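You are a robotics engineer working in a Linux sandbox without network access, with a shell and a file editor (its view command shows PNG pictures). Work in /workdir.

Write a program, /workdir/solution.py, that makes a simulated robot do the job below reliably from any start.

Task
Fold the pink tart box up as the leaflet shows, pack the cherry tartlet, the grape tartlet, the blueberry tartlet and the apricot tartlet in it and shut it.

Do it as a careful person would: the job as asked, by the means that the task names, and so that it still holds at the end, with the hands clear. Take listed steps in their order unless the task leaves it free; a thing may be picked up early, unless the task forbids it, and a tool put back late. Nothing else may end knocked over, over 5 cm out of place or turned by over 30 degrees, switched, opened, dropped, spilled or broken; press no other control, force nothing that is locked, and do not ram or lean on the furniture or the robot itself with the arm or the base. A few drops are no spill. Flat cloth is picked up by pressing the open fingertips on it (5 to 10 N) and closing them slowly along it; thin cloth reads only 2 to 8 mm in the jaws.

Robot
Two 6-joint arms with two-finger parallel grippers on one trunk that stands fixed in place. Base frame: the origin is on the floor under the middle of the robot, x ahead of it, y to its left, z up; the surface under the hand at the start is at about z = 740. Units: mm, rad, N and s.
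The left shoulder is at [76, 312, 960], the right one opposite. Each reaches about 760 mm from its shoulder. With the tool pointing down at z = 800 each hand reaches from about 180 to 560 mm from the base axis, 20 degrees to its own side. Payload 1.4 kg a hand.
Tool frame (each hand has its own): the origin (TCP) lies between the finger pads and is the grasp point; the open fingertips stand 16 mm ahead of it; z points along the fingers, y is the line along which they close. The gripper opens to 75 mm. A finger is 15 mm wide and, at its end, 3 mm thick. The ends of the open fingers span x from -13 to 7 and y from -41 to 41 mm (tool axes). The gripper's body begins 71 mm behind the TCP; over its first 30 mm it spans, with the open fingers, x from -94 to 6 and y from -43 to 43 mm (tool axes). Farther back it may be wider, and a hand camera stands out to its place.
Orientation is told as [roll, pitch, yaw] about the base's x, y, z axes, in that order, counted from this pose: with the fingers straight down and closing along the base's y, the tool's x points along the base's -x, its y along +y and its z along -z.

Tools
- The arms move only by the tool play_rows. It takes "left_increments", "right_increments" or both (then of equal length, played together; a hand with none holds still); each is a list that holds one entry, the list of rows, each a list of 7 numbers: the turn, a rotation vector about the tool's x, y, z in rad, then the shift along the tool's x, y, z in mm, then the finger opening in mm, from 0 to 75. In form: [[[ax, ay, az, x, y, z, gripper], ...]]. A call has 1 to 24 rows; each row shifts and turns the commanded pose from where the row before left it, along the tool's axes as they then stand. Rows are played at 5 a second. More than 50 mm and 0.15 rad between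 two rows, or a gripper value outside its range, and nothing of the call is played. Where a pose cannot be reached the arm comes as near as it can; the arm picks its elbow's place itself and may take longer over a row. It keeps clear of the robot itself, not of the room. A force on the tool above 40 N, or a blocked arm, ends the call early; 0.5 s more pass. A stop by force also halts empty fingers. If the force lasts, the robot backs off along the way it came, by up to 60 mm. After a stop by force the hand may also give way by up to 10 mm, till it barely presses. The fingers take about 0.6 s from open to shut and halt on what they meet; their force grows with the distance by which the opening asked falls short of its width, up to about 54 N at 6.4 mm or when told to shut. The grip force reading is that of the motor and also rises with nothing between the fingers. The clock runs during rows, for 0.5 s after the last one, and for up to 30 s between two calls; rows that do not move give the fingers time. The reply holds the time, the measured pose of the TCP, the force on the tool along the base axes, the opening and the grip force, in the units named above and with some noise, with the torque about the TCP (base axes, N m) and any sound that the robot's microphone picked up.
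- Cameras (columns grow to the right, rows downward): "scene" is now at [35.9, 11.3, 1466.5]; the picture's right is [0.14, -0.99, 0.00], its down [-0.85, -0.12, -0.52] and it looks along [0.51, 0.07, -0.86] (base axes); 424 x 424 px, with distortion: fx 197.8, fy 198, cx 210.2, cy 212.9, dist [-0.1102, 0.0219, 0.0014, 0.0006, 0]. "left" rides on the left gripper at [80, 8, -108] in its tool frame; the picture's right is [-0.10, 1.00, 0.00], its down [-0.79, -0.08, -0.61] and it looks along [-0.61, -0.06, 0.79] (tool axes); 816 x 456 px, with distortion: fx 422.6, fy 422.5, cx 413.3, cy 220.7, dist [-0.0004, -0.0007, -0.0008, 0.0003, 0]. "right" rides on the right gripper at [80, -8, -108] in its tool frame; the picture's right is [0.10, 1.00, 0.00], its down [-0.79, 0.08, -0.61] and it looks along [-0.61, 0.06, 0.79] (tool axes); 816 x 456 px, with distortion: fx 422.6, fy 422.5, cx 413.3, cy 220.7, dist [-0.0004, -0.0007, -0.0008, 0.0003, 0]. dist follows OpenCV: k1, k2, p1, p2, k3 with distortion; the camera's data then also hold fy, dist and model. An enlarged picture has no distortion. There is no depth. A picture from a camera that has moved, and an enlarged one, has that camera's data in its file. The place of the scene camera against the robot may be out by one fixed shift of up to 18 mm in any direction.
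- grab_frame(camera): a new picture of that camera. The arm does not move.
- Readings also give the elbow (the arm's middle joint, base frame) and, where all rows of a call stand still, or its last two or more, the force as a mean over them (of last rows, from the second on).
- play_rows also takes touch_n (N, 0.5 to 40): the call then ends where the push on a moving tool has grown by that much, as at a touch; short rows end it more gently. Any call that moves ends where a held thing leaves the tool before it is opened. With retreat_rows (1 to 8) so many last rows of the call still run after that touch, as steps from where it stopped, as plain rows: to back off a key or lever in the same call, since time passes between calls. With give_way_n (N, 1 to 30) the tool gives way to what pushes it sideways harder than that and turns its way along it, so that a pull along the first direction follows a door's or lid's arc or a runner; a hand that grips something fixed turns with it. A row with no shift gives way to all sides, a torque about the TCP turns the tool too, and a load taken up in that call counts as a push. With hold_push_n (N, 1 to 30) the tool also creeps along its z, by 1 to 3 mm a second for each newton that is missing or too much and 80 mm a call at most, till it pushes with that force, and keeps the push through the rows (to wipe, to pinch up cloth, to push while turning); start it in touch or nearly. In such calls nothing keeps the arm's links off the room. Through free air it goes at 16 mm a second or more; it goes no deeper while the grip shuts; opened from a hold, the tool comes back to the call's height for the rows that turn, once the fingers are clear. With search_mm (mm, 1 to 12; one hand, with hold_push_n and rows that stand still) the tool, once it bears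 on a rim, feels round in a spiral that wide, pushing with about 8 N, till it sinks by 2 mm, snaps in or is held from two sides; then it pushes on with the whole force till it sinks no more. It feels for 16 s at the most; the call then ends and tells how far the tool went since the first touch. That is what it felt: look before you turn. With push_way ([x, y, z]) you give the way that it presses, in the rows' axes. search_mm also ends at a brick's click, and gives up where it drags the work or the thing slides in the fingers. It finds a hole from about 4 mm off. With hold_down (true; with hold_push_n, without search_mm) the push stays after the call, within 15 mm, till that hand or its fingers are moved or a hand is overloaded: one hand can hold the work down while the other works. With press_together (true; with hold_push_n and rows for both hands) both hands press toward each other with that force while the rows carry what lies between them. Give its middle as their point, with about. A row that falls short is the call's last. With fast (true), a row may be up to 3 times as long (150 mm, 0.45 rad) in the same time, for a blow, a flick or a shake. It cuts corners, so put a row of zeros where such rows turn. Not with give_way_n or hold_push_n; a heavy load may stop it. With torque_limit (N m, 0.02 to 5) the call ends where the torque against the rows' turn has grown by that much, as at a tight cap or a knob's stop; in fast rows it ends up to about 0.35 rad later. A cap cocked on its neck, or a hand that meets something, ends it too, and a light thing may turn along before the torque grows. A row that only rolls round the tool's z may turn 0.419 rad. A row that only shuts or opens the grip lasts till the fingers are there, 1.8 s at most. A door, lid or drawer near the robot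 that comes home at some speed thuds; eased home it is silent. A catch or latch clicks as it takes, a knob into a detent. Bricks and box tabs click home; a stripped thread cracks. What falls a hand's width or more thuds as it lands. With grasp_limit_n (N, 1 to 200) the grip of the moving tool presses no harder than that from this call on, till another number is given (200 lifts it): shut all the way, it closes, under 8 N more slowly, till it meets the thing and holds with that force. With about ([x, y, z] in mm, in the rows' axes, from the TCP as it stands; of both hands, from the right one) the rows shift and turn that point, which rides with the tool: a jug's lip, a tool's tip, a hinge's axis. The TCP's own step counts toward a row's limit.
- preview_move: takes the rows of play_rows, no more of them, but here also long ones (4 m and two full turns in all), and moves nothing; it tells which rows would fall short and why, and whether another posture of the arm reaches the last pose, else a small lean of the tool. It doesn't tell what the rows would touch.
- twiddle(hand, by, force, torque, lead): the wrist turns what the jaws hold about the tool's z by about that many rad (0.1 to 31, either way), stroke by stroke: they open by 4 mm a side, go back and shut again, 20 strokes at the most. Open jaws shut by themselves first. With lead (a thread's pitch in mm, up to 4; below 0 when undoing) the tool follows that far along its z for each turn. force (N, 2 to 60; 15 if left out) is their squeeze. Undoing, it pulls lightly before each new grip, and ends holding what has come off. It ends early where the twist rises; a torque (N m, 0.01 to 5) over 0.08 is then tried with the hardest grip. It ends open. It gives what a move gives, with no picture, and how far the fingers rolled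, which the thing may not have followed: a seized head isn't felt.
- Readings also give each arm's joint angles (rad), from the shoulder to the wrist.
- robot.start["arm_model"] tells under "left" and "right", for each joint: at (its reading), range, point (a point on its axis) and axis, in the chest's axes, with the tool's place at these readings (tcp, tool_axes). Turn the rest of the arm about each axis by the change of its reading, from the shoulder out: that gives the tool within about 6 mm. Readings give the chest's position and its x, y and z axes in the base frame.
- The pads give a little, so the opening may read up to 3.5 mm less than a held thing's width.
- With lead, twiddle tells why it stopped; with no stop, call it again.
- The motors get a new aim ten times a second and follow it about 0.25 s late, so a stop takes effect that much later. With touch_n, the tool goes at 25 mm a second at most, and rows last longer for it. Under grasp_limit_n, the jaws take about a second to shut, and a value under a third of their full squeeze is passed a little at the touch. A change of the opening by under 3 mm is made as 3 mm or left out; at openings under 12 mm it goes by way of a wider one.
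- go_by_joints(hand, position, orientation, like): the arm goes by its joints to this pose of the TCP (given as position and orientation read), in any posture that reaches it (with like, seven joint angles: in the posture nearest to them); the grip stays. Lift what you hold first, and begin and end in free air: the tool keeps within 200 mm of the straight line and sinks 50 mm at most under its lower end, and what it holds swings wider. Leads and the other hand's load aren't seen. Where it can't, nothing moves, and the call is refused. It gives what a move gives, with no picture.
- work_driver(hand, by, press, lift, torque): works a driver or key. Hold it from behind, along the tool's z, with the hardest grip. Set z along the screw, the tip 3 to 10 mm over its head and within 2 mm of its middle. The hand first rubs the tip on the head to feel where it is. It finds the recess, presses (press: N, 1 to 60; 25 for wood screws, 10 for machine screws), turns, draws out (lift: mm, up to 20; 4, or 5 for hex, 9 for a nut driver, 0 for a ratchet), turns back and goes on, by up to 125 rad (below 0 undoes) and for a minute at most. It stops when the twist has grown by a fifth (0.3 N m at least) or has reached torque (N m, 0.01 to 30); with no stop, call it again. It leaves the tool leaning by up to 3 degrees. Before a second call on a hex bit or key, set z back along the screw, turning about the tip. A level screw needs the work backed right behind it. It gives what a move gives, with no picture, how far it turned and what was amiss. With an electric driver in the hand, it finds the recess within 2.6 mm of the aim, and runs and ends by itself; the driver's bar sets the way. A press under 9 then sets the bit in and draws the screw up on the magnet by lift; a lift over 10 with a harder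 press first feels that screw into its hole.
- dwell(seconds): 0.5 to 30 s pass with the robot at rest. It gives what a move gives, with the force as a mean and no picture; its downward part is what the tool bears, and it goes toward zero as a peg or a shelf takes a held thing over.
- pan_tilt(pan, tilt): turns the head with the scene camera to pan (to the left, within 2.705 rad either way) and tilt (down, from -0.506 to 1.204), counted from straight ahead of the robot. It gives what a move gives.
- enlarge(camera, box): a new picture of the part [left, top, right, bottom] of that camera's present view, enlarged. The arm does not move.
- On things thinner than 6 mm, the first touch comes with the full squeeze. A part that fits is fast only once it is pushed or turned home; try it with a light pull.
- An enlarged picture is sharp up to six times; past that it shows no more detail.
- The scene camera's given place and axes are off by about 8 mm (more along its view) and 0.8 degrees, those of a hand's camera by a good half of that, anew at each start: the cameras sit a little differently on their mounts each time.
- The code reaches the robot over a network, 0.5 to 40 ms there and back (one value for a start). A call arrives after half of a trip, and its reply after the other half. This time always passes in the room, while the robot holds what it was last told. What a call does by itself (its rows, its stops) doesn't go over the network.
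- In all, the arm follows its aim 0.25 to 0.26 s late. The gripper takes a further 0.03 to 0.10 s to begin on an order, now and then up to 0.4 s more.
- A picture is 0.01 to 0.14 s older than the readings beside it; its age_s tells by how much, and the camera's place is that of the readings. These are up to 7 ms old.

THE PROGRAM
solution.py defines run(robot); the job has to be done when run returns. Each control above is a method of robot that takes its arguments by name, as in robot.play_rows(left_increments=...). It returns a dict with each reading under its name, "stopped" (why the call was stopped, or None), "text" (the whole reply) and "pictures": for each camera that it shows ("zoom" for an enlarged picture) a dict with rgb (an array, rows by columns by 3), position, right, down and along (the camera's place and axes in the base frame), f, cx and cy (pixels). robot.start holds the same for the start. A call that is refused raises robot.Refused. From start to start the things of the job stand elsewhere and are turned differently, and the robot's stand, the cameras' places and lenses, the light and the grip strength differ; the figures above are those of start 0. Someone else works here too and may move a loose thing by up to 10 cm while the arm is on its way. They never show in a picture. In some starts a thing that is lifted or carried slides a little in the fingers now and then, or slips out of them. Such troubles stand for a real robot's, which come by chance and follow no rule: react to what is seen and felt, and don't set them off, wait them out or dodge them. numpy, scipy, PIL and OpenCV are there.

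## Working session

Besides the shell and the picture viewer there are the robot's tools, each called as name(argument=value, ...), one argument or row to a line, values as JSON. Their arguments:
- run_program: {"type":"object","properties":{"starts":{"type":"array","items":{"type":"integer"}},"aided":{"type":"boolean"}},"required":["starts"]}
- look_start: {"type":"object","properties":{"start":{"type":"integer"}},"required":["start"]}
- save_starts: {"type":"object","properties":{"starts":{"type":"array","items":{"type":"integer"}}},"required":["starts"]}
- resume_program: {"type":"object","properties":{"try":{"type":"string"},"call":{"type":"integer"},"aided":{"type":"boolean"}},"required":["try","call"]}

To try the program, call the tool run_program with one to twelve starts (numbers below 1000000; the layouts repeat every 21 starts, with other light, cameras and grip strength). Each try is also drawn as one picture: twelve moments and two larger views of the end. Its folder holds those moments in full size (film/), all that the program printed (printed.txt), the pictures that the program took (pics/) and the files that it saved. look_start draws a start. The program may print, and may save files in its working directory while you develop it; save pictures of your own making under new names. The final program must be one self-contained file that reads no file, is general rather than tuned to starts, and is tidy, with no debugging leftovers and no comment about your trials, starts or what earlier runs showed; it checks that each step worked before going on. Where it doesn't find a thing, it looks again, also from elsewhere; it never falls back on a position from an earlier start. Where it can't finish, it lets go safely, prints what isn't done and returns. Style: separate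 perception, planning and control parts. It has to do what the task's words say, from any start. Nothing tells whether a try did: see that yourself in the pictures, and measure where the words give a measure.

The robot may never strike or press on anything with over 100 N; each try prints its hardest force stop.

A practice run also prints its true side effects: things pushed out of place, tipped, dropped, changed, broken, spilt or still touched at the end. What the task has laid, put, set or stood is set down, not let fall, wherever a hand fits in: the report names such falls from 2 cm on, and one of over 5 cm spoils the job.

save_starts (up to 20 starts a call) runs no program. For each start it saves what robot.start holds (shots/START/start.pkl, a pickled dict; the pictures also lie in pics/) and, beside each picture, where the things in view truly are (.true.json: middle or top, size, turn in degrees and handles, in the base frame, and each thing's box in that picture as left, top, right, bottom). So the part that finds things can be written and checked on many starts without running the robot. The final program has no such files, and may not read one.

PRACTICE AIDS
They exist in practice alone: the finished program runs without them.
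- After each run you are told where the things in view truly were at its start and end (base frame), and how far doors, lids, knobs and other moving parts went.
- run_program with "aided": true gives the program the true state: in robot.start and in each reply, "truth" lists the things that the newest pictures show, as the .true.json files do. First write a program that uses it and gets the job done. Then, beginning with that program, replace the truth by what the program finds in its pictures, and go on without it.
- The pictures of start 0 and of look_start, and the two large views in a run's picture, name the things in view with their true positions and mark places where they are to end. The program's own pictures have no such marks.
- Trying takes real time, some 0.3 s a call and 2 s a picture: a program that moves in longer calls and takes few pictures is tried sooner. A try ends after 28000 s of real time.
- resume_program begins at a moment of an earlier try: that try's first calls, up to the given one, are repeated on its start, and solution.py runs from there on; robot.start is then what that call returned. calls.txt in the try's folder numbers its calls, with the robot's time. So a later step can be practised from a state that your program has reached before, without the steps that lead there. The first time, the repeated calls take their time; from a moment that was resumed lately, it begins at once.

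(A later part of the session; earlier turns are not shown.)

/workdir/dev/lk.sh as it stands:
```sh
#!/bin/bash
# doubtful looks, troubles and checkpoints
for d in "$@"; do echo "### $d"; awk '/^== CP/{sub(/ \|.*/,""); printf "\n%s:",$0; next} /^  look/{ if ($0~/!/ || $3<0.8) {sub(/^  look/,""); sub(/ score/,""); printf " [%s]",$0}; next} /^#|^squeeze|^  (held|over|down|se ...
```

run_program(
  starts=[158,167,161,20,173,166],
  aided=true,
)

```text
start 158: the program ran to its end; ended at 1191 s after 719 calls; force stops 0; side effects: none; picture: runs/090_start158/film.png
truly, at the start (base frame, mm): pink tart box middle [360.0, -191.0, 742.0], turned 180.0 degrees; cherry tartlet middle [347.0, 256.0, 762.0], turned 153.0 degrees; pink tart box inside top [360.0, -193.0, 743.0], turned 180.0 degrees; grape tartlet middle [270.0, 295.0, 762.0], turned 176.0 degrees; blueberry tartlet middle [301.0, 167.0, 762.0], turned -161.0 degrees; apricot tartlet middle [225.0, 206.0, 762.0], turned -138.0 degrees; pastry board middle [286.0, 231.0, 746.0], turned 153.0 degrees; pink tart box right front ear middle [254.0, -79.0, 741.0], turned to 0.0 degrees (shut 90.0, open 0.0); pink tart box wall top middle [360.0, -52.0, 741.0], turned to -0.0 degrees (shut 90.0, open 0.0); pink tart box front wall middle [360.0, -80.0, 741.0], turned to 0.0 degrees (shut 90.0, open 0.0); pink tart box inner wall middle [360.0, -25.0, 741.0], turned to -0.0 degrees (shut 90.0, open 0.0); pink tart box right side middle [254.0, -191.0, 742.0], turned to -0.0 degrees (shut 90.0, open 0.0); pink tart box left front ear middle [466.0, -79.0, 741.0], turned to 0.0 degrees (shut 90.0, open 0.0); pink tart box left side middle [466.0, -191.0, 742.0], turned to -0.0 degrees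 (shut 90.0, open 0.0); pink tart box right back ear middle [254.0, -302.0, 742.0], turned to -0.0 degrees (shut 90.0, open 0.0); pink tart box back wall middle [360.0, -303.0, 742.0], turned to -0.0 degrees (shut 90.0, open 0.0)
truly, at the end (base frame, mm): pink tart box middle [386.0, -131.0, 741.0], turned -180.0 degrees; pastry board middle [286.0, 231.0, 746.0], turned 153.0 degrees; pink tart box right back ear middle [332.0, -215.0, 766.0], turned to 89.4 degrees (shut 90.0, open 0.0); pink tart box back wall middle [386.0, -219.0, 766.0], turned to 87.6 degrees (shut 90.0, open 0.0); pink tart box right lid wing middle [309.0, -136.0, 768.0], turned to 90.3 degrees (shut 90.0, open 0.0); pink tart box right side middle [304.0, -131.0, 766.0], turned to 90.1 degrees (shut 90.0, open 0.0); pink tart box lid middle [386.0, -138.0, 787.0], turned to 94.7 degrees (shut 90.0, open 0.0); pink tart box left lid wing middle [463.0, -135.0, 768.0], turned to 90.6 degrees (shut 90.0, open 0.0); pink tart box left side middle [467.0, -131.0, 766.0], turned to 90.7 degrees (shut 90.0, open 0.0); pink tart box right front ear middle [333.0, -48.0, 766.0], turned to 89.6 degrees (shut 90.0, open 0.0); pink tart box wall top middle [386.0, -47.0, 791.0], turned to 89.3 degrees (shut 90.0, open 0.0); pink tart box lid flap middle [386.0, -56.0, 764.0], turned to 85.0 degrees (shut 90.0, open 0.0); pink tart box inner wall middle [386.0, -51.0, 766.0], turned to 89.9 degrees (shut 90.0, open 0.0); pink tart box front wall middle [385.0, -44.0, 766.0], turned to 89.4 degrees (shut 90.0, open 0.0)
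truly, parts that move: pink tart box right front ear turns from 90 (shut) to 0 (open) degrees: 0 at the start, -77.2 to 152.5 on the way, 89.6 at the end; pink tart box wall top turns from 90 (shut) to 0 (open) degrees: -0 at the start, -0.2 to 98.3 on the way, 89.3 at the end; pink tart box front wall turns from 90 (shut) to 0 (open) degrees: 0 at the start, 0 to 91.3 on the way, 89.4 at the end; pink tart box inner wall turns from 90 (shut) to 0 (open) degrees: -0 at the start, -0 to 110.9 on the way, 89.9 at the end; pink tart box right side turns from 90 (shut) to 0 (open) degrees: -0 at the start, -0 to 160.6 on the way, 90.1 at the end; pink tart box left front ear turns from 90 (shut) to 0 (open) degrees: 0 at the start, -18.3 to 154.4 on the way, 89.6 at the end; pink tart box left side turns from 90 (shut) to 0 (open) degrees: -0 at the start, -0 to 142.8 on the way, 90.7 at the end; pink tart box right back ear turns from 90 (shut) to 0 (open) degrees: -0 at the start, -77.2 to 150.5 on the way, 89.4 at the end

start 167: the program ran to its end; ended at 1349 s after 866 calls; force stops 0; side effects: none; picture: runs/090_start167/film.png
truly, at the start (base frame, mm): pink tart box middle [460.0, -254.0, 742.0], turned -180.0 degrees; cherry tartlet middle [418.0, 32.0, 762.0], turned 80.0 degrees; pink tart box inside top [460.0, -256.0, 743.0], turned -180.0 degrees; grape tartlet middle [432.0, 117.0, 762.0], turned 103.0 degrees; blueberry tartlet middle [319.0, 49.0, 762.0], turned 126.0 degrees; apricot tartlet middle [334.0, 134.0, 762.0], turned 149.0 degrees; pastry board middle [376.0, 83.0, 746.0], turned 80.0 degrees; pink tart box right side middle [354.0, -254.0, 742.0], turned to -0.0 degrees (shut 90.0, open 0.0); pink tart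 box right front ear middle [354.0, -142.0, 741.0], turned to 0.0 degrees (shut 90.0, open 0.0); pink tart box front wall middle [460.0, -143.0, 741.0], turned to 0.0 degrees (shut 90.0, open 0.0); pink tart box wall top middle [460.0, -115.0, 741.0], turned to -0.0 degrees (shut 90.0, open 0.0); pink tart box right back ear middle [354.0, -365.0, 742.0], turned to -0.0 degrees (shut 90.0, open 0.0); pink tart box inner wall middle [460.0, -87.0, 741.0], turned to -0.0 degrees (shut 90.0, open 0.0); pink tart box back wall middle [460.0, -365.0, 742.0], turned to -0.0 degrees (shut 90.0, open 0.0); pink tart box left side middle [566.0, -254.0, 742.0], turned to -0.0 degrees (shut 90.0, open 0.0); pink tart box left front ear middle [566.0, -141.0, 741.0], turned to 0.0 degrees (shut 90.0, open 0.0)
truly, at the end (base frame, mm): pink tart box middle [378.0, -134.0, 741.0], turned 176.0 degrees; pink tart box right back ear middle [318.0, -214.0, 766.0], turned to 89.5 degrees (shut 90.0, open 0.0); pink tart box back wall middle [372.0, -222.0, 766.0], turned to 88.3 degrees (shut 90.0, open 0.0); pink tart box right lid wing middle [303.0, -133.0, 768.0], turned to 96.7 degrees (shut 90.0, open 0.0); pink tart box right side middle [296.0, -129.0, 766.0], turned to 90.6 degrees (shut 90.0, open 0.0); pink tart box lid middle [377.0, -141.0, 787.0], turned to 94.0 degrees (shut 90.0, open 0.0); pink tart box left lid wing middle [454.0, -144.0, 768.0], turned to 90.5 degrees (shut 90.0, open 0.0); pink tart box left side middle [459.0, -140.0, 766.0], turned to 89.6 degrees (shut 90.0, open 0.0); pastry board middle [376.0, 87.0, 746.0], turned 83.0 degrees; pink tart box right front ear middle [331.0, -48.0, 766.0], turned to 89.6 degrees (shut 90.0, open 0.0); pink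 tart box wall top middle [383.0, -51.0, 790.0], turned to 90.7 degrees (shut 90.0, open 0.0); pink tart box lid flap middle [383.0, -59.0, 764.0], turned to 85.8 degrees (shut 90.0, open 0.0); pink tart box inner wall middle [383.0, -55.0, 766.0], turned to 88.5 degrees (shut 90.0, open 0.0)
truly, parts that move: pink tart box right side turns from 90 (shut) to 0 (open) degrees: -0 at the start, -0 to 161.3 on the way, 90.6 at the end; pink tart box right front ear turns from 90 (shut) to 0 (open) degrees: 0 at the start, -78.9 to 156 on the way, 89.6 at the end; pink tart box front wall turns from 90 (shut) to 0 (open) degrees: 0 at the start, -0.1 to 90.7 on the way, 89.4 at the end; pink tart box wall top turns from 90 (shut) to 0 (open) degrees: -0 at the start, -0.1 to 98.5 on the way, 90.7 at the end; pink tart box right back ear turns from 90 (shut) to 0 (open) degrees: -0 at the start, -78.9 to 150.8 on the way, 89.5 at the end; pink tart box inner wall turns from 90 (shut) to 0 (open) degrees: -0 at the start, -0 to 110.5 on the way, 88.5 at the end; pink tart box back wall turns from 90 (shut) to 0 (open) degrees: -0 at the start, -0.6 to 90.5 on the way, 88.3 at the end; pink tart box left side turns from 90 (shut) to 0 (open) degrees: -0 at the start, -0 to 142.7 on the way, 89.6 at the end

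start 161: the program ran to its end; ended at 1057 s after 678 calls; force stops 0; side effects: none; picture: runs/090_start161/film.png
truly, at the start (base frame, mm): pink tart box middle [410.0, -241.0, 742.0], turned 180.0 degrees; cherry tartlet middle [373.0, 181.0, 762.0], turned 164.0 degrees; pink tart box inside top [410.0, -243.0, 743.0], turned 180.0 degrees; grape tartlet middle [290.0, 205.0, 762.0], turned -173.0 degrees; blueberry tartlet middle [345.0, 85.0, 762.0], turned -150.0 degrees; apricot tartlet middle [262.0, 109.0, 762.0], turned -127.0 degrees; pink tart box right front ear middle [304.0, -129.0, 741.0], turned to 0.0 degrees (shut 90.0, open 0.0); pink tart box front wall middle [410.0, -130.0, 741.0], turned to 0.0 degrees (shut 90.0, open 0.0); pink tart box wall top middle [410.0, -102.0, 741.0], turned to -0.0 degrees (shut 90.0, open 0.0); pink tart box inner wall middle [410.0, -75.0, 741.0], turned to -0.0 degrees (shut 90.0, open 0.0); pink tart box right side middle [304.0, -241.0, 742.0], turned to -0.0 degrees (shut 90.0, open 0.0); pink tart box left front ear middle [516.0, -129.0, 741.0], turned to 0.0 degrees (shut 90.0, open 0.0); pink tart box right back ear middle [304.0, -352.0, 742.0], turned to -0.0 degrees (shut 90.0, open 0.0); pink tart box left side middle [516.0, -242.0, 742.0], turned to -0.0 degrees (shut 90.0, open 0.0); pink tart box back wall middle [410.0, -353.0, 742.0], turned to -0.0 degrees (shut 90.0, open 0.0); pastry board middle [317.0, 145.0, 746.0], turned 164.0 degrees
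truly, at the end (base frame, mm): pink tart box middle [375.0, -183.0, 741.0], turned -180.0 degrees; pink tart box inside top [375.0, -185.0, 743.0], turned -180.0 degrees; pink tart box right back ear middle [322.0, -267.0, 766.0], turned to 89.5 degrees (shut 90.0, open 0.0); pink tart box back wall middle [375.0, -271.0, 766.0], turned to 87.6 degrees (shut 90.0, open 0.0); pink tart box right lid wing middle [300.0, -188.0, 768.0], turned to 94.6 degrees (shut 90.0, open 0.0); pink tart box right side middle [294.0, -183.0, 766.0], turned to 90.3 degrees (shut 90.0, open 0.0); pink tart box lid middle [375.0, -190.0, 787.0], turned to 94.7 degrees (shut 90.0, open 0.0); pastry board middle [317.0, 145.0, 746.0], turned 164.0 degrees; pink tart box left lid wing middle [452.0, -187.0, 768.0], turned to 90.9 degrees (shut 90.0, open 0.0); pink tart box left side middle [457.0, -183.0, 766.0], turned to 89.6 degrees (shut 90.0, open 0.0); pink tart box wall top middle [375.0, -99.0, 790.0], turned to 91.2 degrees (shut 90.0, open 0.0); pink tart box lid flap middle [375.0, -108.0, 764.0], turned to 85.0 degrees (shut 90.0, open 0.0); pink tart box inner wall middle [375.0, -103.0, 766.0], turned to 88.0 degrees (shut 90.0, open 0.0); pink tart box front wall middle [375.0, -96.0, 766.0], turned to 89.4 degrees (shut 90.0, open 0.0)
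truly, parts that move: pink tart box right front ear turns from 90 (shut) to 0 (open) degrees: 0 at the start, -78.9 to 154.2 on the way, 89.6 at the end; pink tart box front wall turns from 90 (shut) to 0 (open) degrees: 0 at the start, 0 to 90.9 on the way, 89.4 at the end; pink tart box wall top turns from 90 (shut) to 0 (open) degrees: -0 at the start, -0.2 to 98.4 on the way, 91.2 at the end; pink tart box inner wall turns from 90 (shut) to 0 (open) degrees: -0 at the start, -0 to 111.2 on the way, 88 at the end; pink tart box right side turns from 90 (shut) to 0 (open) degrees: -0 at the start, -0 to 161.5 on the way, 90.3 at the end; pink tart box left front ear turns from 90 (shut) to 0 (open) degrees: 0 at the start, -19.4 to 155.4 on the way, 89.6 at the end; pink tart box right back ear turns from 90 (shut) to 0 (open) degrees: -0 at the start, -78.9 to 151.6 on the way, 89.5 at the end; pink tart box left side turns from 90 (shut) to 0 (open) degrees: -0 at the start, -0 to 143.3 on the way, 89.6 at the end

start 20: the program ran to its end; ended at 1355 s after 880 calls; force stops 0; side effects: tb board was pushed out of place; picture: runs/090_start20/film.png
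truly, at the start (base frame, mm): pink tart box middle [460.0, -254.0, 742.0], turned -180.0 degrees; cherry tartlet middle [418.0, 32.0, 762.0], turned 80.0 degrees; pink tart box inside top [460.0, -256.0, 743.0], turned -180.0 degrees; grape tartlet middle [432.0, 117.0, 762.0], turned 103.0 degrees; blueberry tartlet middle [319.0, 49.0, 762.0], turned 126.0 degrees; apricot tartlet middle [334.0, 134.0, 762.0], turned 149.0 degrees; pink tart box right side middle [354.0, -254.0, 742.0], turned to -0.0 degrees (shut 90.0, open 0.0); pink tart box right front ear middle [354.0, -142.0, 741.0], turned to 0.0 degrees (shut 90.0, open 0.0); pink tart box front wall middle [460.0, -143.0, 741.0], turned to 0.0 degrees (shut 90.0, open 0.0); pink tart box right back ear middle [354.0, -365.0, 742.0], turned to -0.0 degrees (shut 90.0, open 0.0); pink tart box wall top middle [460.0, -115.0, 741.0], turned to -0.0 degrees (shut 90.0, open 0.0); pink tart box inner wall middle [460.0, -87.0, 741.0], turned to -0.0 degrees (shut 90.0, open 0.0); pink tart box back wall middle [460.0, -365.0, 742.0], turned to -0.0 degrees (shut 90.0, open 0.0); pink tart box left side middle [566.0, -254.0, 742.0], turned to -0.0 degrees (shut 90.0, open 0.0); pink tart box left front ear middle [566.0, -141.0, 741.0], turned to 0.0 degrees (shut 90.0, open 0.0); pink tart box right lid wing middle [364.0, -475.0, 741.0], turned to 0.0 degrees (shut 90.0, open 0.0)
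truly, at the end (base frame, mm): pink tart box middle [458.0, 102.0, 741.0], turned -169.0 degrees; cherry tartlet middle [485.0, 133.0, 753.0], turned 54.0 degrees; pink tart box inside top [458.0, 100.0, 743.0], turned -169.0 degrees; grape tartlet middle [418.0, 119.0, 753.0], turned 106.0 degrees; blueberry tartlet middle [433.0, 67.0, 753.0], turned 86.0 degrees; apricot tartlet middle [505.0, 81.0, 753.0], turned 161.0 degrees; pastry board middle [367.0, 256.0, 746.0], turned 101.0 degrees; pink tart box wall top middle [443.0, 184.0, 790.0], turned to 92.0 degrees (shut 90.0, open 0.0); pink tart box front wall middle [442.0, 187.0, 766.0], turned to 89.4 degrees (shut 90.0, open 0.0); pink tart box inner wall middle [443.0, 180.0, 766.0], turned to 87.2 degrees (shut 90.0, open 0.0); pink tart box right side middle [378.0, 87.0, 766.0], turned to 90.1 degrees (shut 90.0, open 0.0); pink tart box right lid wing middle [408.0, -41.0, 856.0], turned to 94.8 degrees (shut 90.0, open 0.0); pink tart box lid flap middle [492.0, -80.0, 941.0], turned to -28.3 degrees (shut 90.0, open 0.0)
truly, parts that move: pink tart box right side turns from 90 (shut) to 0 (open) degrees: -0 at the start, -0 to 160.8 on the way, 90.1 at the end; pink tart box right front ear turns from 90 (shut) to 0 (open) degrees: 0 at the start, -77.9 to 154.1 on the way, 89.6 at the end; pink tart box front wall turns from 90 (shut) to 0 (open) degrees: 0 at the start, 0 to 91.3 on the way, 89.4 at the end; pink tart box right back ear turns from 90 (shut) to 0 (open) degrees: -0 at the start, -77.9 to 151.1 on the way, 87.7 at the end; pink tart box wall top turns from 90 (shut) to 0 (open) degrees: -0 at the start, -0.1 to 98.5 on the way, 92 at the end; pink tart box inner wall turns from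 90 (shut) to 0 (open) degrees: -0 at the start, -0 to 110.9 on the way, 87.2 at the end; pink tart box back wall turns from 90 (shut) to 0 (open) degrees: -0 at the start, -1 to 90.5 on the way, 58.7 at the end; pink tart box left side turns from 90 (shut) to 0 (open) degrees: -0 at the start, -0 to 145.5 on the way, 89.5 at the end

start 173: the program ran to its end; ended at 1084 s after 675 calls; force stops 0; side effects: none; picture: runs/090_start173/film.png
truly, at the start (base frame, mm): pink tart box middle [460.0, -291.0, 742.0], turned 180.0 degrees; cherry tartlet middle [388.0, 201.0, 762.0], turned -144.0 degrees; pink tart box inside top [460.0, -293.0, 743.0], turned 180.0 degrees; grape tartlet middle [318.0, 150.0, 762.0], turned -121.0 degrees; blueberry tartlet middle [446.0, 119.0, 762.0], turned -98.0 degrees; apricot tartlet middle [376.0, 69.0, 762.0], turned -75.0 degrees; pink tart box right front ear middle [354.0, -179.0, 741.0], turned to 0.0 degrees (shut 90.0, open 0.0); pastry board middle [382.0, 135.0, 746.0], turned -144.0 degrees; pink tart box right side middle [354.0, -291.0, 742.0], turned to -0.0 degrees (shut 90.0, open 0.0); pink tart box front wall middle [460.0, -180.0, 741.0], turned to 0.0 degrees (shut 90.0, open 0.0); pink tart box wall top middle [460.0, -152.0, 741.0], turned to -0.0 degrees (shut 90.0, open 0.0); pink tart box inner wall middle [460.0, -125.0, 741.0], turned to -0.0 degrees (shut 90.0, open 0.0); pink tart box left front ear middle [566.0, -179.0, 741.0], turned to 0.0 degrees (shut 90.0, open 0.0); pink tart box right back ear middle [354.0, -402.0, 742.0], turned to -0.0 degrees (shut 90.0, open 0.0); pink tart box left side middle [566.0, -292.0, 742.0], turned to -0.0 degrees (shut 90.0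, open 0.0); pink tart box back wall middle [460.0, -403.0, 742.0], turned to -0.0 degrees (shut 90.0, open 0.0)
truly, at the end (base frame, mm): pink tart box middle [381.0, -131.0, 741.0], turned 179.0 degrees; pink tart box inside top [381.0, -133.0, 743.0], turned 179.0 degrees; pink tart box right back ear middle [327.0, -214.0, 766.0], turned to 89.5 degrees (shut 90.0, open 0.0); pink tart box back wall middle [380.0, -219.0, 766.0], turned to 87.6 degrees (shut 90.0, open 0.0); pink tart box right lid wing middle [305.0, -135.0, 768.0], turned to 93.8 degrees (shut 90.0, open 0.0); pink tart box right side middle [300.0, -131.0, 766.0], turned to 90.2 degrees (shut 90.0, open 0.0); pink tart box lid middle [381.0, -138.0, 787.0], turned to 94.7 degrees (shut 90.0, open 0.0); pastry board middle [382.0, 135.0, 746.0], turned -144.0 degrees; pink tart box left lid wing middle [458.0, -137.0, 768.0], turned to 90.6 degrees (shut 90.0, open 0.0); pink tart box left side middle [463.0, -132.0, 766.0], turned to 89.7 degrees (shut 90.0, open 0.0); pink tart box right front ear middle [330.0, -47.0, 766.0], turned to 89.6 degrees (shut 90.0, open 0.0); pink tart box wall top middle [382.0, -48.0, 790.0], turned to 91.0 degrees (shut 90.0, open 0.0); pink tart box lid flap middle [382.0, -56.0, 764.0], turned to 85.0 degrees (shut 90.0, open 0.0)
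truly, parts that move: pink tart box right front ear turns from 90 (shut) to 0 (open) degrees: 0 at the start, -78.5 to 155 on the way, 89.6 at the end; pink tart box right side turns from 90 (shut) to 0 (open) degrees: -0 at the start, -0 to 160.9 on the way, 90.2 at the end; pink tart box front wall turns from 90 (shut) to 0 (open) degrees: 0 at the start, 0 to 91.3 on the way, 89.4 at the end; pink tart box wall top turns from 90 (shut) to 0 (open) degrees: -0 at the start, -0.2 to 98.1 on the way, 91 at the end; pink tart box inner wall turns from 90 (shut) to 0 (open) degrees: -0 at the start, -0 to 110.5 on the way, 88.2 at the end; pink tart box left front ear turns from 90 (shut) to 0 (open) degrees: 0 at the start, -20.1 to 152.3 on the way, 89.6 at the end; pink tart box right back ear turns from 90 (shut) to 0 (open) degrees: -0 at the start, -78.5 to 153.1 on the way, 89.5 at the end; pink tart box left side turns from 90 (shut) to 0 (open) degrees: -0 at the start, -0 to 143.4 on the way, 89.7 at the end

start 166: the program ran to its end; ended at 1058 s after 670 calls; force stops 0; side effects: none; picture: runs/090_start166/film.png
truly, at the start (base frame, mm): pink tart box middle [460.0, -191.0, 742.0], turned 180.0 degrees; cherry tartlet middle [291.0, 106.0, 762.0], turned -17.0 degrees; pink tart box inside top [460.0, -193.0, 743.0], turned 180.0 degrees; grape tartlet middle [374.0, 82.0, 762.0], turned 6.0 degrees; blueberry tartlet middle [320.0, 202.0, 762.0], turned 29.0 degrees; apricot tartlet middle [403.0, 177.0, 762.0], turned 52.0 degrees; pink tart box right front ear middle [354.0, -79.0, 741.0], turned to 0.0 degrees (shut 90.0, open 0.0); pink tart box right side middle [354.0, -191.0, 742.0], turned to -0.0 degrees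 (shut 90.0, open 0.0); pastry board middle [347.0, 142.0, 746.0], turned -17.0 degrees; pink tart box front wall middle [460.0, -80.0, 741.0], turned to 0.0 degrees (shut 90.0, open 0.0); pink tart box wall top middle [460.0, -52.0, 741.0], turned to -0.0 degrees (shut 90.0, open 0.0); pink tart box inner wall middle [460.0, -25.0, 741.0], turned to -0.0 degrees (shut 90.0, open 0.0); pink tart box right back ear middle [354.0, -302.0, 742.0], turned to -0.0 degrees (shut 90.0, open 0.0); pink tart box back wall middle [460.0, -303.0, 742.0], turned to -0.0 degrees (shut 90.0, open 0.0); pink tart box left front ear middle [566.0, -79.0, 741.0], turned to 0.0 degrees (shut 90.0, open 0.0); pink tart box left side middle [566.0, -192.0, 742.0], turned to -0.0 degrees (shut 90.0, open 0.0)
truly, at the end (base frame, mm): pink tart box middle [366.0, -136.0, 741.0], turned 178.0 degrees; pink tart box inside top [366.0, -138.0, 743.0], turned 178.0 degrees; pink tart box right back ear middle [309.0, -217.0, 766.0], turned to 89.5 degrees (shut 90.0, open 0.0); pink tart box back wall middle [363.0, -224.0, 766.0], turned to 87.7 degrees (shut 90.0, open 0.0); pink tart box right lid wing middle [289.0, -138.0, 768.0], turned to 90.5 degrees (shut 90.0, open 0.0); pink tart box right side middle [285.0, -133.0, 766.0], turned to 90.5 degrees (shut 90.0, open 0.0); pink tart box lid middle [366.0, -143.0, 787.0], turned to 94.6 degrees (shut 90.0, open 0.0); pastry board middle [347.0, 142.0, 746.0], turned -17.0 degrees; pink tart box left lid wing middle [443.0, -143.0, 768.0], turned to 89.4 degrees (shut 90.0, open 0.0); pink tart box left side middle [448.0, -139.0, 766.0], turned to 89.6 degrees (shut 90.0, open 0.0); pink tart box wall top middle [369.0, -53.0, 790.0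], turned to 91.2 degrees (shut 90.0, open 0.0); pink tart box lid flap middle [369.0, -61.0, 764.0], turned to 85.2 degrees (shut 90.0, open 0.0); pink tart box inner wall middle [369.0, -56.0, 766.0], turned to 88.0 degrees (shut 90.0, open 0.0); pink tart box front wall middle [370.0, -49.0, 766.0], turned to 89.4 degrees (shut 90.0, open 0.0)
truly, parts that move: pink tart box right front ear turns from 90 (shut) to 0 (open) degrees: 0 at the start, -78.9 to 155 on the way, 89.6 at the end; pink tart box right side turns from 90 (shut) to 0 (open) degrees: -0 at the start, -0 to 161.5 on the way, 90.5 at the end; pink tart box front wall turns from 90 (shut) to 0 (open) degrees: 0 at the start, 0 to 91.2 on the way, 89.4 at the end; pink tart box wall top turns from 90 (shut) to 0 (open) degrees: -0 at the start, -0.2 to 98.5 on the way, 91.2 at the end; pink tart box inner wall turns from 90 (shut) to 0 (open) degrees: -0 at the start, -0 to 102.1 on the way, 88 at the end; pink tart box right back ear turns from 90 (shut) to 0 (open) degrees: -0 at the start, -78.9 to 152.4 on the way, 89.5 at the end; pink tart box back wall turns from 90 (shut) to 0 (open) degrees: -0 at the start, -0.9 to 90.5 on the way, 87.7 at the end; pink tart box left front ear turns from 90 (shut) to 0 (open) degrees: 0 at the start, -18.6 to 154.7 on the way, 89.6 at the end
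```

```bash
cd /workdir; W=500 dev/lk.sh runs/090_start20 runs/090_start158 runs/090_start167 | cut -c1-600; awk '/^== CP.*pack/{p=1} p' runs/090_start20/out.txt | cut -c1-200 | head -120
```

```text
### runs/090_start20
 [#33 l 0.36 79c err(7,1,1) ] [#35 l 0.43 57c err(7,1,1) ]
   Trying to lay the blank ready: the box does not look as expected. [#57 l 0.51 102c err(7,2,1) ] [#59 l 0.57 78c err(4,4,1) ]
== CP 66 t=100 lay the blank ready: [#70 r 0.77 115c err(1,8,2) ] [#173 r 1.00 57 err(4,8,1) NFE=-0/-43! NBE=0/-43!]
== CP 198 t=335 raise the side walls: [#228 l 0.83 125c err(-3,-14,1) NBE=-43/1!]
== CP 248 t=413 turn in the front ears:
== CP 284 t=469 raise the front wall: [#326 h 0.93 283 err(2,6,1) front=84/90 rim=74/81! inner=70/98! FBE=-7/-7 NBE=-11/-12] [#328 r 1.00 51 err(2,6,1) rim=90/81! inner=90/98!]
== CP 334 t=542 lock the front wall:
== CP 374 t=600 turn in the back ears:
== CP 473 t=790 fold the flap and wings:
== CP 507 t=844 raise the back wall:
   Carrying the cherry tartlet: the left arm cannot reach [ 414. -115.  788.].
   Carrying the cherry tartlet: the left arm cannot reach [ 414. -115.  829.].
== CP 640 t=1033 pack the tartlets: [#673 l 0.79 75c err(-1,-9,0) ] [#685 l 0.97 68 err(-2,-13,1) lid=66/60 flap=103/97!] [#693 l 0.76 81c err(-1,-10,1) lid=76/79 flap=59/63] [#706 h 0.86 296c err(0,7,1) back=54/52 lid=53/54 flap=90/18!] [#708 l 0.96 202c err(-1,-11,2) flap=63/18!] [#738 l 0.50 29c err(-20,-76,3) back=88/65! lid=70/59! flap=63/18! FW=92/86] [#745 l 0.39 37c err(-20,-76,3) back=88/64! lid=70/60! flap=63/18! FW=92/86] [#756 l 0.56 40c err(-20,-76,3) back=88/63! lid=66/60 flap=103/
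   Trying to shut the lid: the lid does not come down. [#849 h 0.64 188c err(1,-23,1) back=94/61! lid=86/57! flap=66/-29! FBE=95/89!] [#852 h 0.72 208c err(-2,8,1) back=53/61! lid=51/57! flap=65/-29! FBE=97/89!] [#853 h 0.77 225c err(-2,8,1) back=53/61! lid=51/57! flap=65/-29! FBE=97/89!] [#855 l 0.77 161c err(-2,7,1) back=53/61! lid=51/56 flap=63/-29! FBE=97/89! FW=93/85!]
   Trying to shut the lid: the lid does not come down. [#880 h 0.69 306c err(-3,6,0) back=35/59! lid=40/58! flap=64/-28!]
   FAILED it did not work in four tries ['exp:2552', 'carry_out:1636']
   END 880 1354.8 (458,102,1)y11 NS=90 front=89 rim=92 inner=87 flap=-28 NW=95 

### runs/090_start158

== CP 33 t=53 lay the blank ready: [#148 r 1.00 57 err(-1,-4,-0) NFE=-0/-43! NBE=0/-43!]
== CP 176 t=306 raise the side walls: [#210 l 0.91 137 err(-5,-6,0) NBE=-43/-5!]
== CP 230 t=388 turn in the front ears: [#237 l 0.91 133 err(-2,-6,-0) NBE=-17/-8!]
== CP 262 t=442 raise the front wall: [#266 l 0.92 77c err(-1,-9,0) inner=7/1!] [#298 h 0.97 265 err(-3,-6,0) front=90/90 rim=90/80! inner=90/98! FBE=-4/-4 NBE=-18/-17] [#300 r 1.00 50c err(-4,-2,1) rim=90/80! inner=90/98!]
== CP 310 t=516 lock the front wall:
== CP 350 t=574 turn in the back ears: [#382 r 0.78 60c err(-7,-7,1) flap=61/54! NW=0/5]
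== CP 493 t=858 fold the flap and wings:
== CP 527 t=912 raise the back wall: [#586 l 0.75 106c err(-1,-7,1) ]
== CP 649 t=1100 pack the tartlets: [#680 l 0.70 58c err(-3,-5,-1) ] [#686 l 0.73 77c err(-3,-5,-0) ] [#694 l 0.71 50c err(-3,-6,0) lid=64/68 flap=103/97] [#699 l 0.90 85c err(-5,-6,-0) lid=83/93! flap=105/87!]
== CP 719 t=1191 shut the lid:
   END 719 1190.9 (386,-131,1)y0 NS=90 FS=91 NFE=90 NBE=89 FBE=90 back=88 lid=95 NW=90 FW=91 

### runs/090_start167
 [#41 l 0.53 121c err(4,1,-0) ] [#43 l 0.62 110c err(3,3,-0) ] [#45 l 0.58 101c err(3,4,-0) ]
== CP 49 t=77 lay the blank ready: [#153 r 1.00 41 err(3,2,0) NFE=-0/-43! NBE=0/-43!]
== CP 184 t=318 raise the side walls: [#212 l 0.80 107c err(-4,-6,1) NBE=-43/-4!]
== CP 232 t=396 turn in the front ears: [#239 l 0.71 112c err(3,-2,-0) NS=95/91]
== CP 267 t=452 raise the front wall: [#305 h 0.98 268 err(3,1,-0) front=89/90 rim=90/81! inner=90/98! FBE=-3/-3 NBE=-17/-16] [#307 r 1.00 51 err(3,1,-0) rim=90/81! inner=90/98!]
== CP 316 t=525 lock the front wall:
== CP 356 t=584 turn in the back ears:
== CP 454 t=780 fold the flap and wings:
== CP 487 t=834 raise the back wall: [#517 l 0.41 32c err(5,3,-1) ] [#528 l 0.64 56c err(-1,3,1) ] [#540 l 0.78 170c err(10,-25,0) ]
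   Carrying the grape tartlet: the left arm cannot reach [ 350. -125.  788.].
   Carrying the grape tartlet: the left arm cannot reach [ 350. -125.  829.]. [#550 l 0.76 45c err(2,2,1) ] [#564 l 0.75 189c err(10,-27,0) ]
   Carrying the grape tartlet: the left arm cannot reach [ 349. -127.  788.].
   Carrying the grape tartlet: the left arm cannot reach [ 349. -127.  829.]. [#591 l 0.63 168c err(15,-30,0) NW=92/97]
   Carrying the grape tartlet: the left arm cannot reach [ 354. -130.  788.].
   Carrying the grape tartlet: the left arm cannot reach [ 354. -130.  829.]. [#611 l 0.61 144c err(15,-31,1) NW=91/97]
   Carrying the grape tartlet: the left arm cannot reach [ 354. -132.  788.].
   Carrying the grape tartlet: the left arm cannot reach [ 354. -132.  829.]. [#633 l 0.57 125c err(13,-31,1) NBE=80/86 NW=93/97]
   Carrying the grape tartlet: the left arm cannot reach [ 352. -132.  788.].
   Carrying the grape tartlet: the left arm cannot reach [ 352. -132.  829.].
   Carrying the grape tartlet: the left arm cannot reach [ 350. -124.  788.].
   Carrying the grape tartlet: the left arm cannot reach [ 350. -124.  829.]. [#682 l 0.58 133c err(11,-29,1) NBE=80/86]
   Carrying the grape tartlet: the left arm cannot reach [ 350. -130.  788.].
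   Carrying the grape tartlet: the left arm cannot reach [ 350. -130.  829.]. [#709 l 0.72 114c err(-1,2,0) NBE=81/86] [#719 l 0.51 114c err(-1,2,0) NBE=81/86]
   Moving the apricot tartlet: it slipped out of the fingers. [#749 l 0.40 61c err(-1,2,0) NBE=81/86] [#764 l 0.61 145c err(4,-7,-1) ] [#780 l 0.68 176c err(-0,-10,0) ] [#788 l 0.78 135c err(0,-10,0) ]
== CP 791 t=1254 pack the tartlets: [#840 l 0.48 53c err(-4,-2,-0) ] [#845 l 0.86 65c err(-3,-4,-2) lid=92/93 flap=105/87!] [#866 h 0.78 233c err(3,1,0) back=89/88 lid=93/94]
== CP 866 t=1349 shut the lid:
   END 866 1348.9 (378,-134,1)y-4 NS=91 FS=90 NFE=90 NBE=90 FBE=90 back=88 lid=94 NW=97 FW=90 

== CP 640 t=1033 pack the tartlets | (380,-130,1)y-1 NS=90 FS=90 NBE=86 FBE=89 back=33 flap=60 NW=96 FW=91 
  look#642 l 0.98 212c err(-2,-9,1) 
#643 clamp_box l[-68 42 33][-93 41 33] e[1 1 -1] F[-2 4 2] g26/0 | 
#647 clamp_box l[-87 40 32] e[-6 0 -3] F[0 0 10] g2/28 | (378,-130,2)y-1 
#649 lower_lid r[-1 -255 101] e[-1 5 1] F[4 -5 -1] g0/40 | 
#650 lower_lid r[1 -239 127] e[1 2 1] F[3 -3 -0] g0/40 | 
#651 lower_lid r[-0 -217 150] e[-0 1 1] F[3 -4 0] g0/41 | lid=0 
#652 lower_lid r[2 -192 167] e[2 0 -0] F[3 -4 1] g0/40 | lid=2 
#653 lower_lid r[1 -164 180] e[1 1 -1] F[2 -3 -0] g0/40 | lid=3 
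#654 lower_lid r[0 -140 189] e[0 -2 -0] F[4 -3 1] g0/41 | lid=4 
#655 lower_lid r[-0 -117 191] e[-0 2 1] F[3 -3 1] g0/41 | lid=5 
#656 lower_lid r[-2 -100 190] e[-2 1 0] F[3 -3 -0] g0/40 | 
#657 lower_lid r[1 -83 187] e[1 -0 -0] F[3 -3 0] g0/41 | lid=6 
#658 lower_lid r[1 -66 183] e[1 -0 0] F[4 -2 1] g0/40 | 
#659 lower_lid r[0 -51 176] e[0 -1 -1] F[4 -3 1] g0/41 | NBE=90 lid=10 
#660 lower_lid r[-1 -41 170] e[-1 -2 -1] F[0 -2 1] g0/41 | lid=15 
#661 lower_lid r[-0 -29 162] e[-0 1 -1] F[-0 -1 3] g0/41 | lid=22 
#662 lower_lid r[2 -20 157] e[2 1 2] F[-0 -2 2] g0/41 | lid=27 
#663 unclamp_box l[-84 40 33] e[3 -0 1] F[1 0 5] g2/28 | 
#665 unclamp_box l[4 164 120][5 176 103] e[5 0 1] F[-5 -0 1] g20/0 | (378,-129,1)y-2 back=90 
#666 lower_lid r[1 -13 149] e[1 1 2] F[1 -1 2] g0/41 | lid=32 
#667 lower_lid r[-0 -7 138] e[-0 -0 -0] F[0 -2 3] g0/41 | lid=37 
#668 lower_lid r[-0 -2 128] e[-0 -0 -1] F[0 -1 4] g0/41 | FBE=90 lid=43 
#669 lower_lid r[-0 3 120] e[-0 1 1] F[0 -0 3] g0/41 | lid=48 
#670 lower_lid r[-0 7 110] e[-0 1 -0] F[1 -2 3] g0/41 | lid=54 
#671 lower_lid r[0 7 101] e[0 -0 -0] F[-1 -1 4] g0/41 | lid=59 
#672 lower_lid r[-0 9 92] e[-0 1 0] F[0 -1 4] g0/41 | lid=65 
  look#673 l 0.79 75c err(-1,-9,0) 
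#674 tuck_flap r[1 4 95] e[1 0 0] F[0 -0 -2] g0/41 | lid=61 
#675 tuck_flap l[-30 138 67][30 138 67] e[0 1 -3] F[5 -2 -2] g60/0 | 
  look#676 l 0.84 79c err(-2,-10,0) 
#677 follow_both l[-27 107 71][33 107 72] e[3 -0 2] F[-4 3 2] g60/0 r[1 0 94] e[1 -3 -0] F[-1 2 -0] g0/41 | 
#678 follow_both l[-30 103 69][31 103 69] e[1 0 1] F[-4 3 1] g60/0 r[1 1 93] e[1 -2 -2] F[-3 -2 2] g0/40 | 
#679 follow_both l[-30 99 61][30 99 61] e[0 1 -1] F[-4 6 0] g60/1 r[0 3 92] e[0 -1 -2] F[4 -1 -1] g0/41 | flap=68 
#680 follow_both l[-29 89 59][31 90 59] e[1 -2 2] F[-4 4 1] g60/0 r[-0 1 95] e[-0 -2 1] F[4 -0 -1] g0/42 | flap=82 
#681 follow_both l[-29 84 56][31 84 56] e[1 -1 -0] F[-4 6 1] g60/0 r[-0 3 95] e[-0 -1 0] F[-4 -4 3] g0/41 | flap=92 
#682 follow_both l[-29 82 55][31 83 55] e[1 6 -1] F[-4 8 2] g60/0 r[-0 3 95] e[-0 -1 1] F[-5 -5 3] g0/41 | lid=60 flap=95 
#683 follow_both l[-29 80 55][31 81 55] e[1 3 -1] F[1 4 4] g60/0 r[-0 3 95] e[-0 -0 1] F[1 -7 7] g0/40 | flap=96 
#684 follow_both l[-29 79 55][31 80 55] e[1 3 -1] F[2 4 6] g60/0 r[-0 3 95] e[-0 0 1] F[1 -3 6] g0/41 | front=90 flap=97 
  look#685 l 0.97 68 err(-2,-13,1) lid=66/60 flap=103/97!
#686 guide_flap l[29 76 52][-32 77 52] e[-2 -2 -4] F[-0 3 0] g60/1 r[-1 9 86] e[-1 2 -1] F[1 -2 7] g0/40 | front=89 back=89 lid=68 flap=110 
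#687 guide_flap l[28 77 50][-32 77 51] e[-2 -2 -6] F[3 1 1] g60/0 r[-1 7 79] e[-1 -2 -2] F[0 -5 12] g0/41 | back=86 lid=76 flap=108 
#688 guide_flap l[28 77 50][-32 78 51] e[-2 -4 -5] F[4 -1 -2] g60/0 r[-1 7 77] e[-1 -4 3] F[-1 -7 19] g0/41 | 
#689 guide_flap l[28 77 51][-32 78 52] e[-2 -7 -5] F[5 -2 -2] g60/0 r[-2 7 76] e[-2 -5 7] F[-4 -7 24] g0/41 | lid=77 
#690 guide_flap l[28 78 51][-32 78 52] e[-2 -10 -4] F[5 -3 -4] g60/0 r[-2 7 75] e[-2 -5 8] F[-5 -8 26] g0/41 | flap=110 
slope 0.211 True
#691 tuck_flap r[-1 9 77] e[-1 -2 2] F[-1 0 1] g0/41 | (378,-130,1)y-2 lid=79 
#692 tuck_flap l[-29 149 64][31 149 64] e[1 1 -2] F[4 -3 -2] g60/0 | (378,-131,1)y-3 flap=63 
  look#693 l 0.76 81c err(-1,-10,1) lid=76/79 flap=59/63 score
#694 press_lid r[-2 12 62] e[-2 -1 -4] F[1 -1 6] g0/41 | back=90 lid=85 flap=47 
#695 press_lid r[-2 12 62] e[-2 -0 -3] F[0 0 -2] g0/41 | flap=48 
#696 press_lid r[-2 11 65] e[-2 -1 -1] F[-0 1 -2] g0/41 | lid=83 flap=50 
#697 press_lid r[-1 12 61] e[-1 -1 2] F[-1 -1 7] g0/41 | lid=86 flap=42 
#698 press_lid r[2 16 59] e[2 3 7] F[-5 -4 10] g0/41 | (382,-128,1)y-3 lid=87 flap=27 
#699 press_lid r[2 16 58] e[2 3 6] F[-2 -4 15] g0/41 | (382,-127,1)y-3 flap=22 
#700 press_lid r[2 16 56] e[2 3 4] F[-3 -4 17] g0/41 | lid=88 flap=10 
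#702 press_lid r[5 -77 161] e[5 -1 3] F[1 1 -2] g0/41 | (382,-128,1)y-3 lid=54 flap=18 
#704 travel l[-165 538 196][-167 598 196] e[-0 1 1] F[2 2 1] g60/0 | NBE=87 FBE=89 back=52 
  look#706 h 0.86 296c err(0,7,1) back=54/52 lid=53/54 flap=90/18! score
  look#708 l 0.96 202c err(-1,-11,2) flap=63/18!
#709 clamp_box l[-68 40 34][-94 40 34] e[1 0 -0] F[-2 3 2] g26/0 | 
#711 clamp_box l[-81 37 35] e[0 -3 0] F[-3 5 8] g2/27 | (385,-128,1)y-2 
#713 lower_lid r[-2 -71 186] e[-2 5 1] F[4 -1 1] g0/40 | 
#714 lower_lid r[-0 -63 184] e[-0 2 1] F[4 -2 -0] g0/41 | 
#715 lower_lid r[0 -55 179] e[0 -2 -1] F[4 0 0] g0/41 | 
#716 lower_lid r[-2 -40 177] e[-2 1 -1] F[0 -1 2] g0/40 | lid=57 
#717 lower_lid r[0 -31 172] e[0 -1 -1] F[-1 1 2] g0/41 | lid=60 
#718 lower_lid r[1 -18 170] e[1 1 2] F[3 -1 1] g0/41 | 
#719 lower_lid r[1 -14 169] e[1 -4 7] F[0 -7 7] g0/41 | (386,-128,1)y-2 lid=62 
#720 lower_lid r[12 -2 166] e[12 -1 12] F[-3 -9 13] g0/41 | (394,-120,1)y3 NBE=92 FW=88 
#721 unclamp_box l[-74 39 35] e[3 1 1] F[-3 5 5] g2/26 | NBE=97 lid=61 FW=88 
#723 unclamp_box l[3 166 118][3 178 101] e[3 2 -0] F[-6 -0 0] g20/0 | (394,-109,1)y2 lid=59 
#724 lower_lid r[9 0 147] e[9 2 -7] F[0 -3 8] g0/40 | 
#725 lower_lid r[-17 7 136] e[-17 1 -10] F[3 -1 2] g0/41 | (378,-92,1)y-2 back=67 FW=87 
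#726 lower_lid r[-14 14 132] e[-14 0 -6] F[-5 -3 5] g0/41 | (384,-86,1)y-5 
#727 lower_lid r[-1 21 129] e[-1 1 0] F[-0 -4 6] g0/41 | (395,-76,1)y-5 
#728 lower_lid r[3 17 125] e[3 -1 -3] F[-2 -1 0] g0/41 | NBE=102 
#729 lower_lid r[-0 11 121] e[-0 -4 -5] F[-1 1 -1] g0/41 | NBE=88 back=66 
#730 lower_lid r[-3 13 123] e[-3 -0 -1] F[-1 -2 -2] g0/41 | 
#731 lower_lid r[-3 14 123] e[-3 3 1] F[-1 -1 -1] g0/41 | 
#732 lower_lid r[1 8 121] e[1 -0 -0] F[-2 0 -2] g0/41 | back=64 
#733 lower_lid r[1 8 119] e[1 -1 4] F[-1 -4 6] g0/41 | (396,-76,1)y-5 
#734 lower_lid r[2 10 117] e[2 -0 9] F[-4 -6 12] g0/41 | NBE=89 
#735 lower_lid r[9 18 108] e[9 8 5] F[-0 -3 8] g0/41 | (401,-60,1)y-4 NBE=91 
#736 lower_lid r[2 5 90] e[2 -4 -7] F[1 -1 4] g0/41 | NBE=89 FBE=96 
#737 lower_lid r[-7 2 85] e[-7 -7 -7] F[-2 -2 1] g0/41 | FBE=93 
  look#738 l 0.50 29c err(-20,-76,3) back=88/65! lid=70/59! flap=63/18! FW=92/86
#739 tuck_flap r[-10 4 91] e[-10 0 -4] F[0 -1 -4] g0/41 | FBE=92 back=65 
#740 tuck_flap r[-4 4 95] e[-4 1 1] F[-0 -0 -2] g0/41 | FBE=89 back=64 
#741 tuck_flap r[4 4 97] e[4 0 2] F[2 -1 0] g0/41 | 
#742 tuck_flap r[4 4 95] e[4 1 1] F[5 -1 3] g0/41 | 
#743 tuck_flap r[-1 1 91] e[-1 -3 -3] F[-3 0 1] g0/40 | 
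#744 tuck_flap l[-31 136 65][29 137 63] e[-1 1 -3] F[5 -1 -1] g60/0 | 
  look#745 l 0.39 37c err(-20,-76,3) back=88/64! lid=70/60! flap=63/18! FW=92/86
#746 follow_both l[-28 105 69][32 105 69] e[2 -1 2] F[-3 4 1] g60/0 r[-8 2 89] e[-8 -2 -5] F[1 -1 -2] g0/41 | 
#747 follow_both l[-29 105 67][31 105 67] e[1 -0 1] F[-0 1 2] g60/0 r[-2 4 93] e[-2 1 -1] F[-0 0 -2] g0/41 | (402,-60,1)y-4 
#748 follow_both l[32 101 66][-29 101 65] e[1 -0 -0] F[-4 2 2] g60/0 r[1 4 94] e[1 1 -0] F[1 1 -2] g0/41 | 
#749 follow_both l[27 94 60][-34 95 61] e[-3 -2 -0] F[-4 4 1] g60/0 r[3 2 94] e[3 -2 -0] F[1 -1 -2] g0/41 | back=63 
#750 follow_both l[-30 94 62][31 95 62] e[1 -2 1] F[0 -1 1] g60/0 r[2 2 94] e[2 -1 -1] F[1 -2 -1] g0/41 | 
#751 follow_both l[30 88 58][-31 88 58] e[-0 -2 2] F[-3 4 2] g60/0 r[-1 5 96] e[-1 2 1] F[3 1 -2] g0/41 | (401,-60,1)y-4 back=64 
#752 follow_both l[29 80 57][-31 81 57] e[-1 -3 1] F[-4 4 1] g60/0 r[-2 5 96] e[-2 2 2] F[2 0 0] g0/41 | 
#753 follow_both l[-31 85 57][30 85 56] e[-1 1 0] F[-5 3 1] g60/0 r[0 3 94] e[0 -0 -1] F[1 -1 2] g0/40 | 
#754 follow_both l[-30 75 59][30 75 59] e[-0 -2 3] F[-3 4 2] g60/0 r[1 1 93] e[1 -2 -2] F[-5 -1 1] g0/41 | back=62 
#755 follow_both l[-29 77 57][32 76 57] e[1 -1 1] F[-0 -1 2] g60/0 r[-1 4 95] e[-1 1 1] F[-4 -0 1] g0/40 | 
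  look#756 l 0.56 40c err(-20,-76,3) back=88/63! lid=66/60 flap=103/18! FW=92/86
#757 guide_flap l[28 81 51][-32 81 52] e[-2 3 -5] F[2 -2 1] g60/0 r[-3 5 93] e[-3 -2 5] F[-1 -5 13] g0/41 | back=64 lid=60 
#758 guide_flap l[27 82 50][-34 81 51] e[-3 2 -5] F[1 -3 -2] g60/0 r[-3 5 91] e[-3 -4 10] F[-4 -9 21] g0/41 | 
#759 guide_flap l[28 84 50][-32 84 50] e[-2 3 -6] F[3 -4 -1] g60/0 r[-4 6 89] e[-4 -5 14] F[-4 -11 25] g0/41 | NBE=92 back=65 
#760 guide_flap l[27 88 48][-33 87 49] e[-3 3 -7] F[4 -4 -1] g60/0 r[-4 6 85] e[-4 -6 16] F[-6 -13 30] g0/41 | (402,-59,1)y-4 NBE=96 
#761 guide_flap l[27 89 48][-33 90 49] e[-3 2 -7] F[4 -4 -2] g60/0 r[-3 5 84] e[-3 -7 17] F[-6 -10 30] g0/41 | NBE=101 back=66 
slope 0.305 False
#762 tuck_flap r[-2 4 91] e[-2 0 -3] F[-0 2 -2] g0/41 | NBE=88 back=65 lid=59 
#763 tuck_flap l[-28 150 63][32 150 63] e[2 2 -3] F[4 -4 -1] g60/0 | 
  look#764 l 0.62 48c err(-3,-9,0) back=90/64! lid=59/59 flap=105/18! score
#765 tuck_flap r[-1 -2 92] e[-1 -6 -2] F[-4 -4 2] g0/40 | (416,1,1)y0 back=66 
#766 tuck_flap r[1 -0 92] e[1 -4 -2] F[-5 -5 2] g0/41 | (417,3,1)y0 
#767 tuck_flap r[1 0 92] e[1 -3 -2] F[5 -2 1] g0/41 | 
#768 tuck_flap r[0 4 94] e[0 0 -1] F[3 -2 2] g0/41 | back=70 lid=55 
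#769 tuck_flap l[-26 127 57][34 128 57] e[4 3 1] F[-5 1 1] g60/0 | back=73 lid=57 
  look#770 l 0.65 48c err(-2,-21,-0) back=90/73! lid=57/57 flap=105/18! score
```

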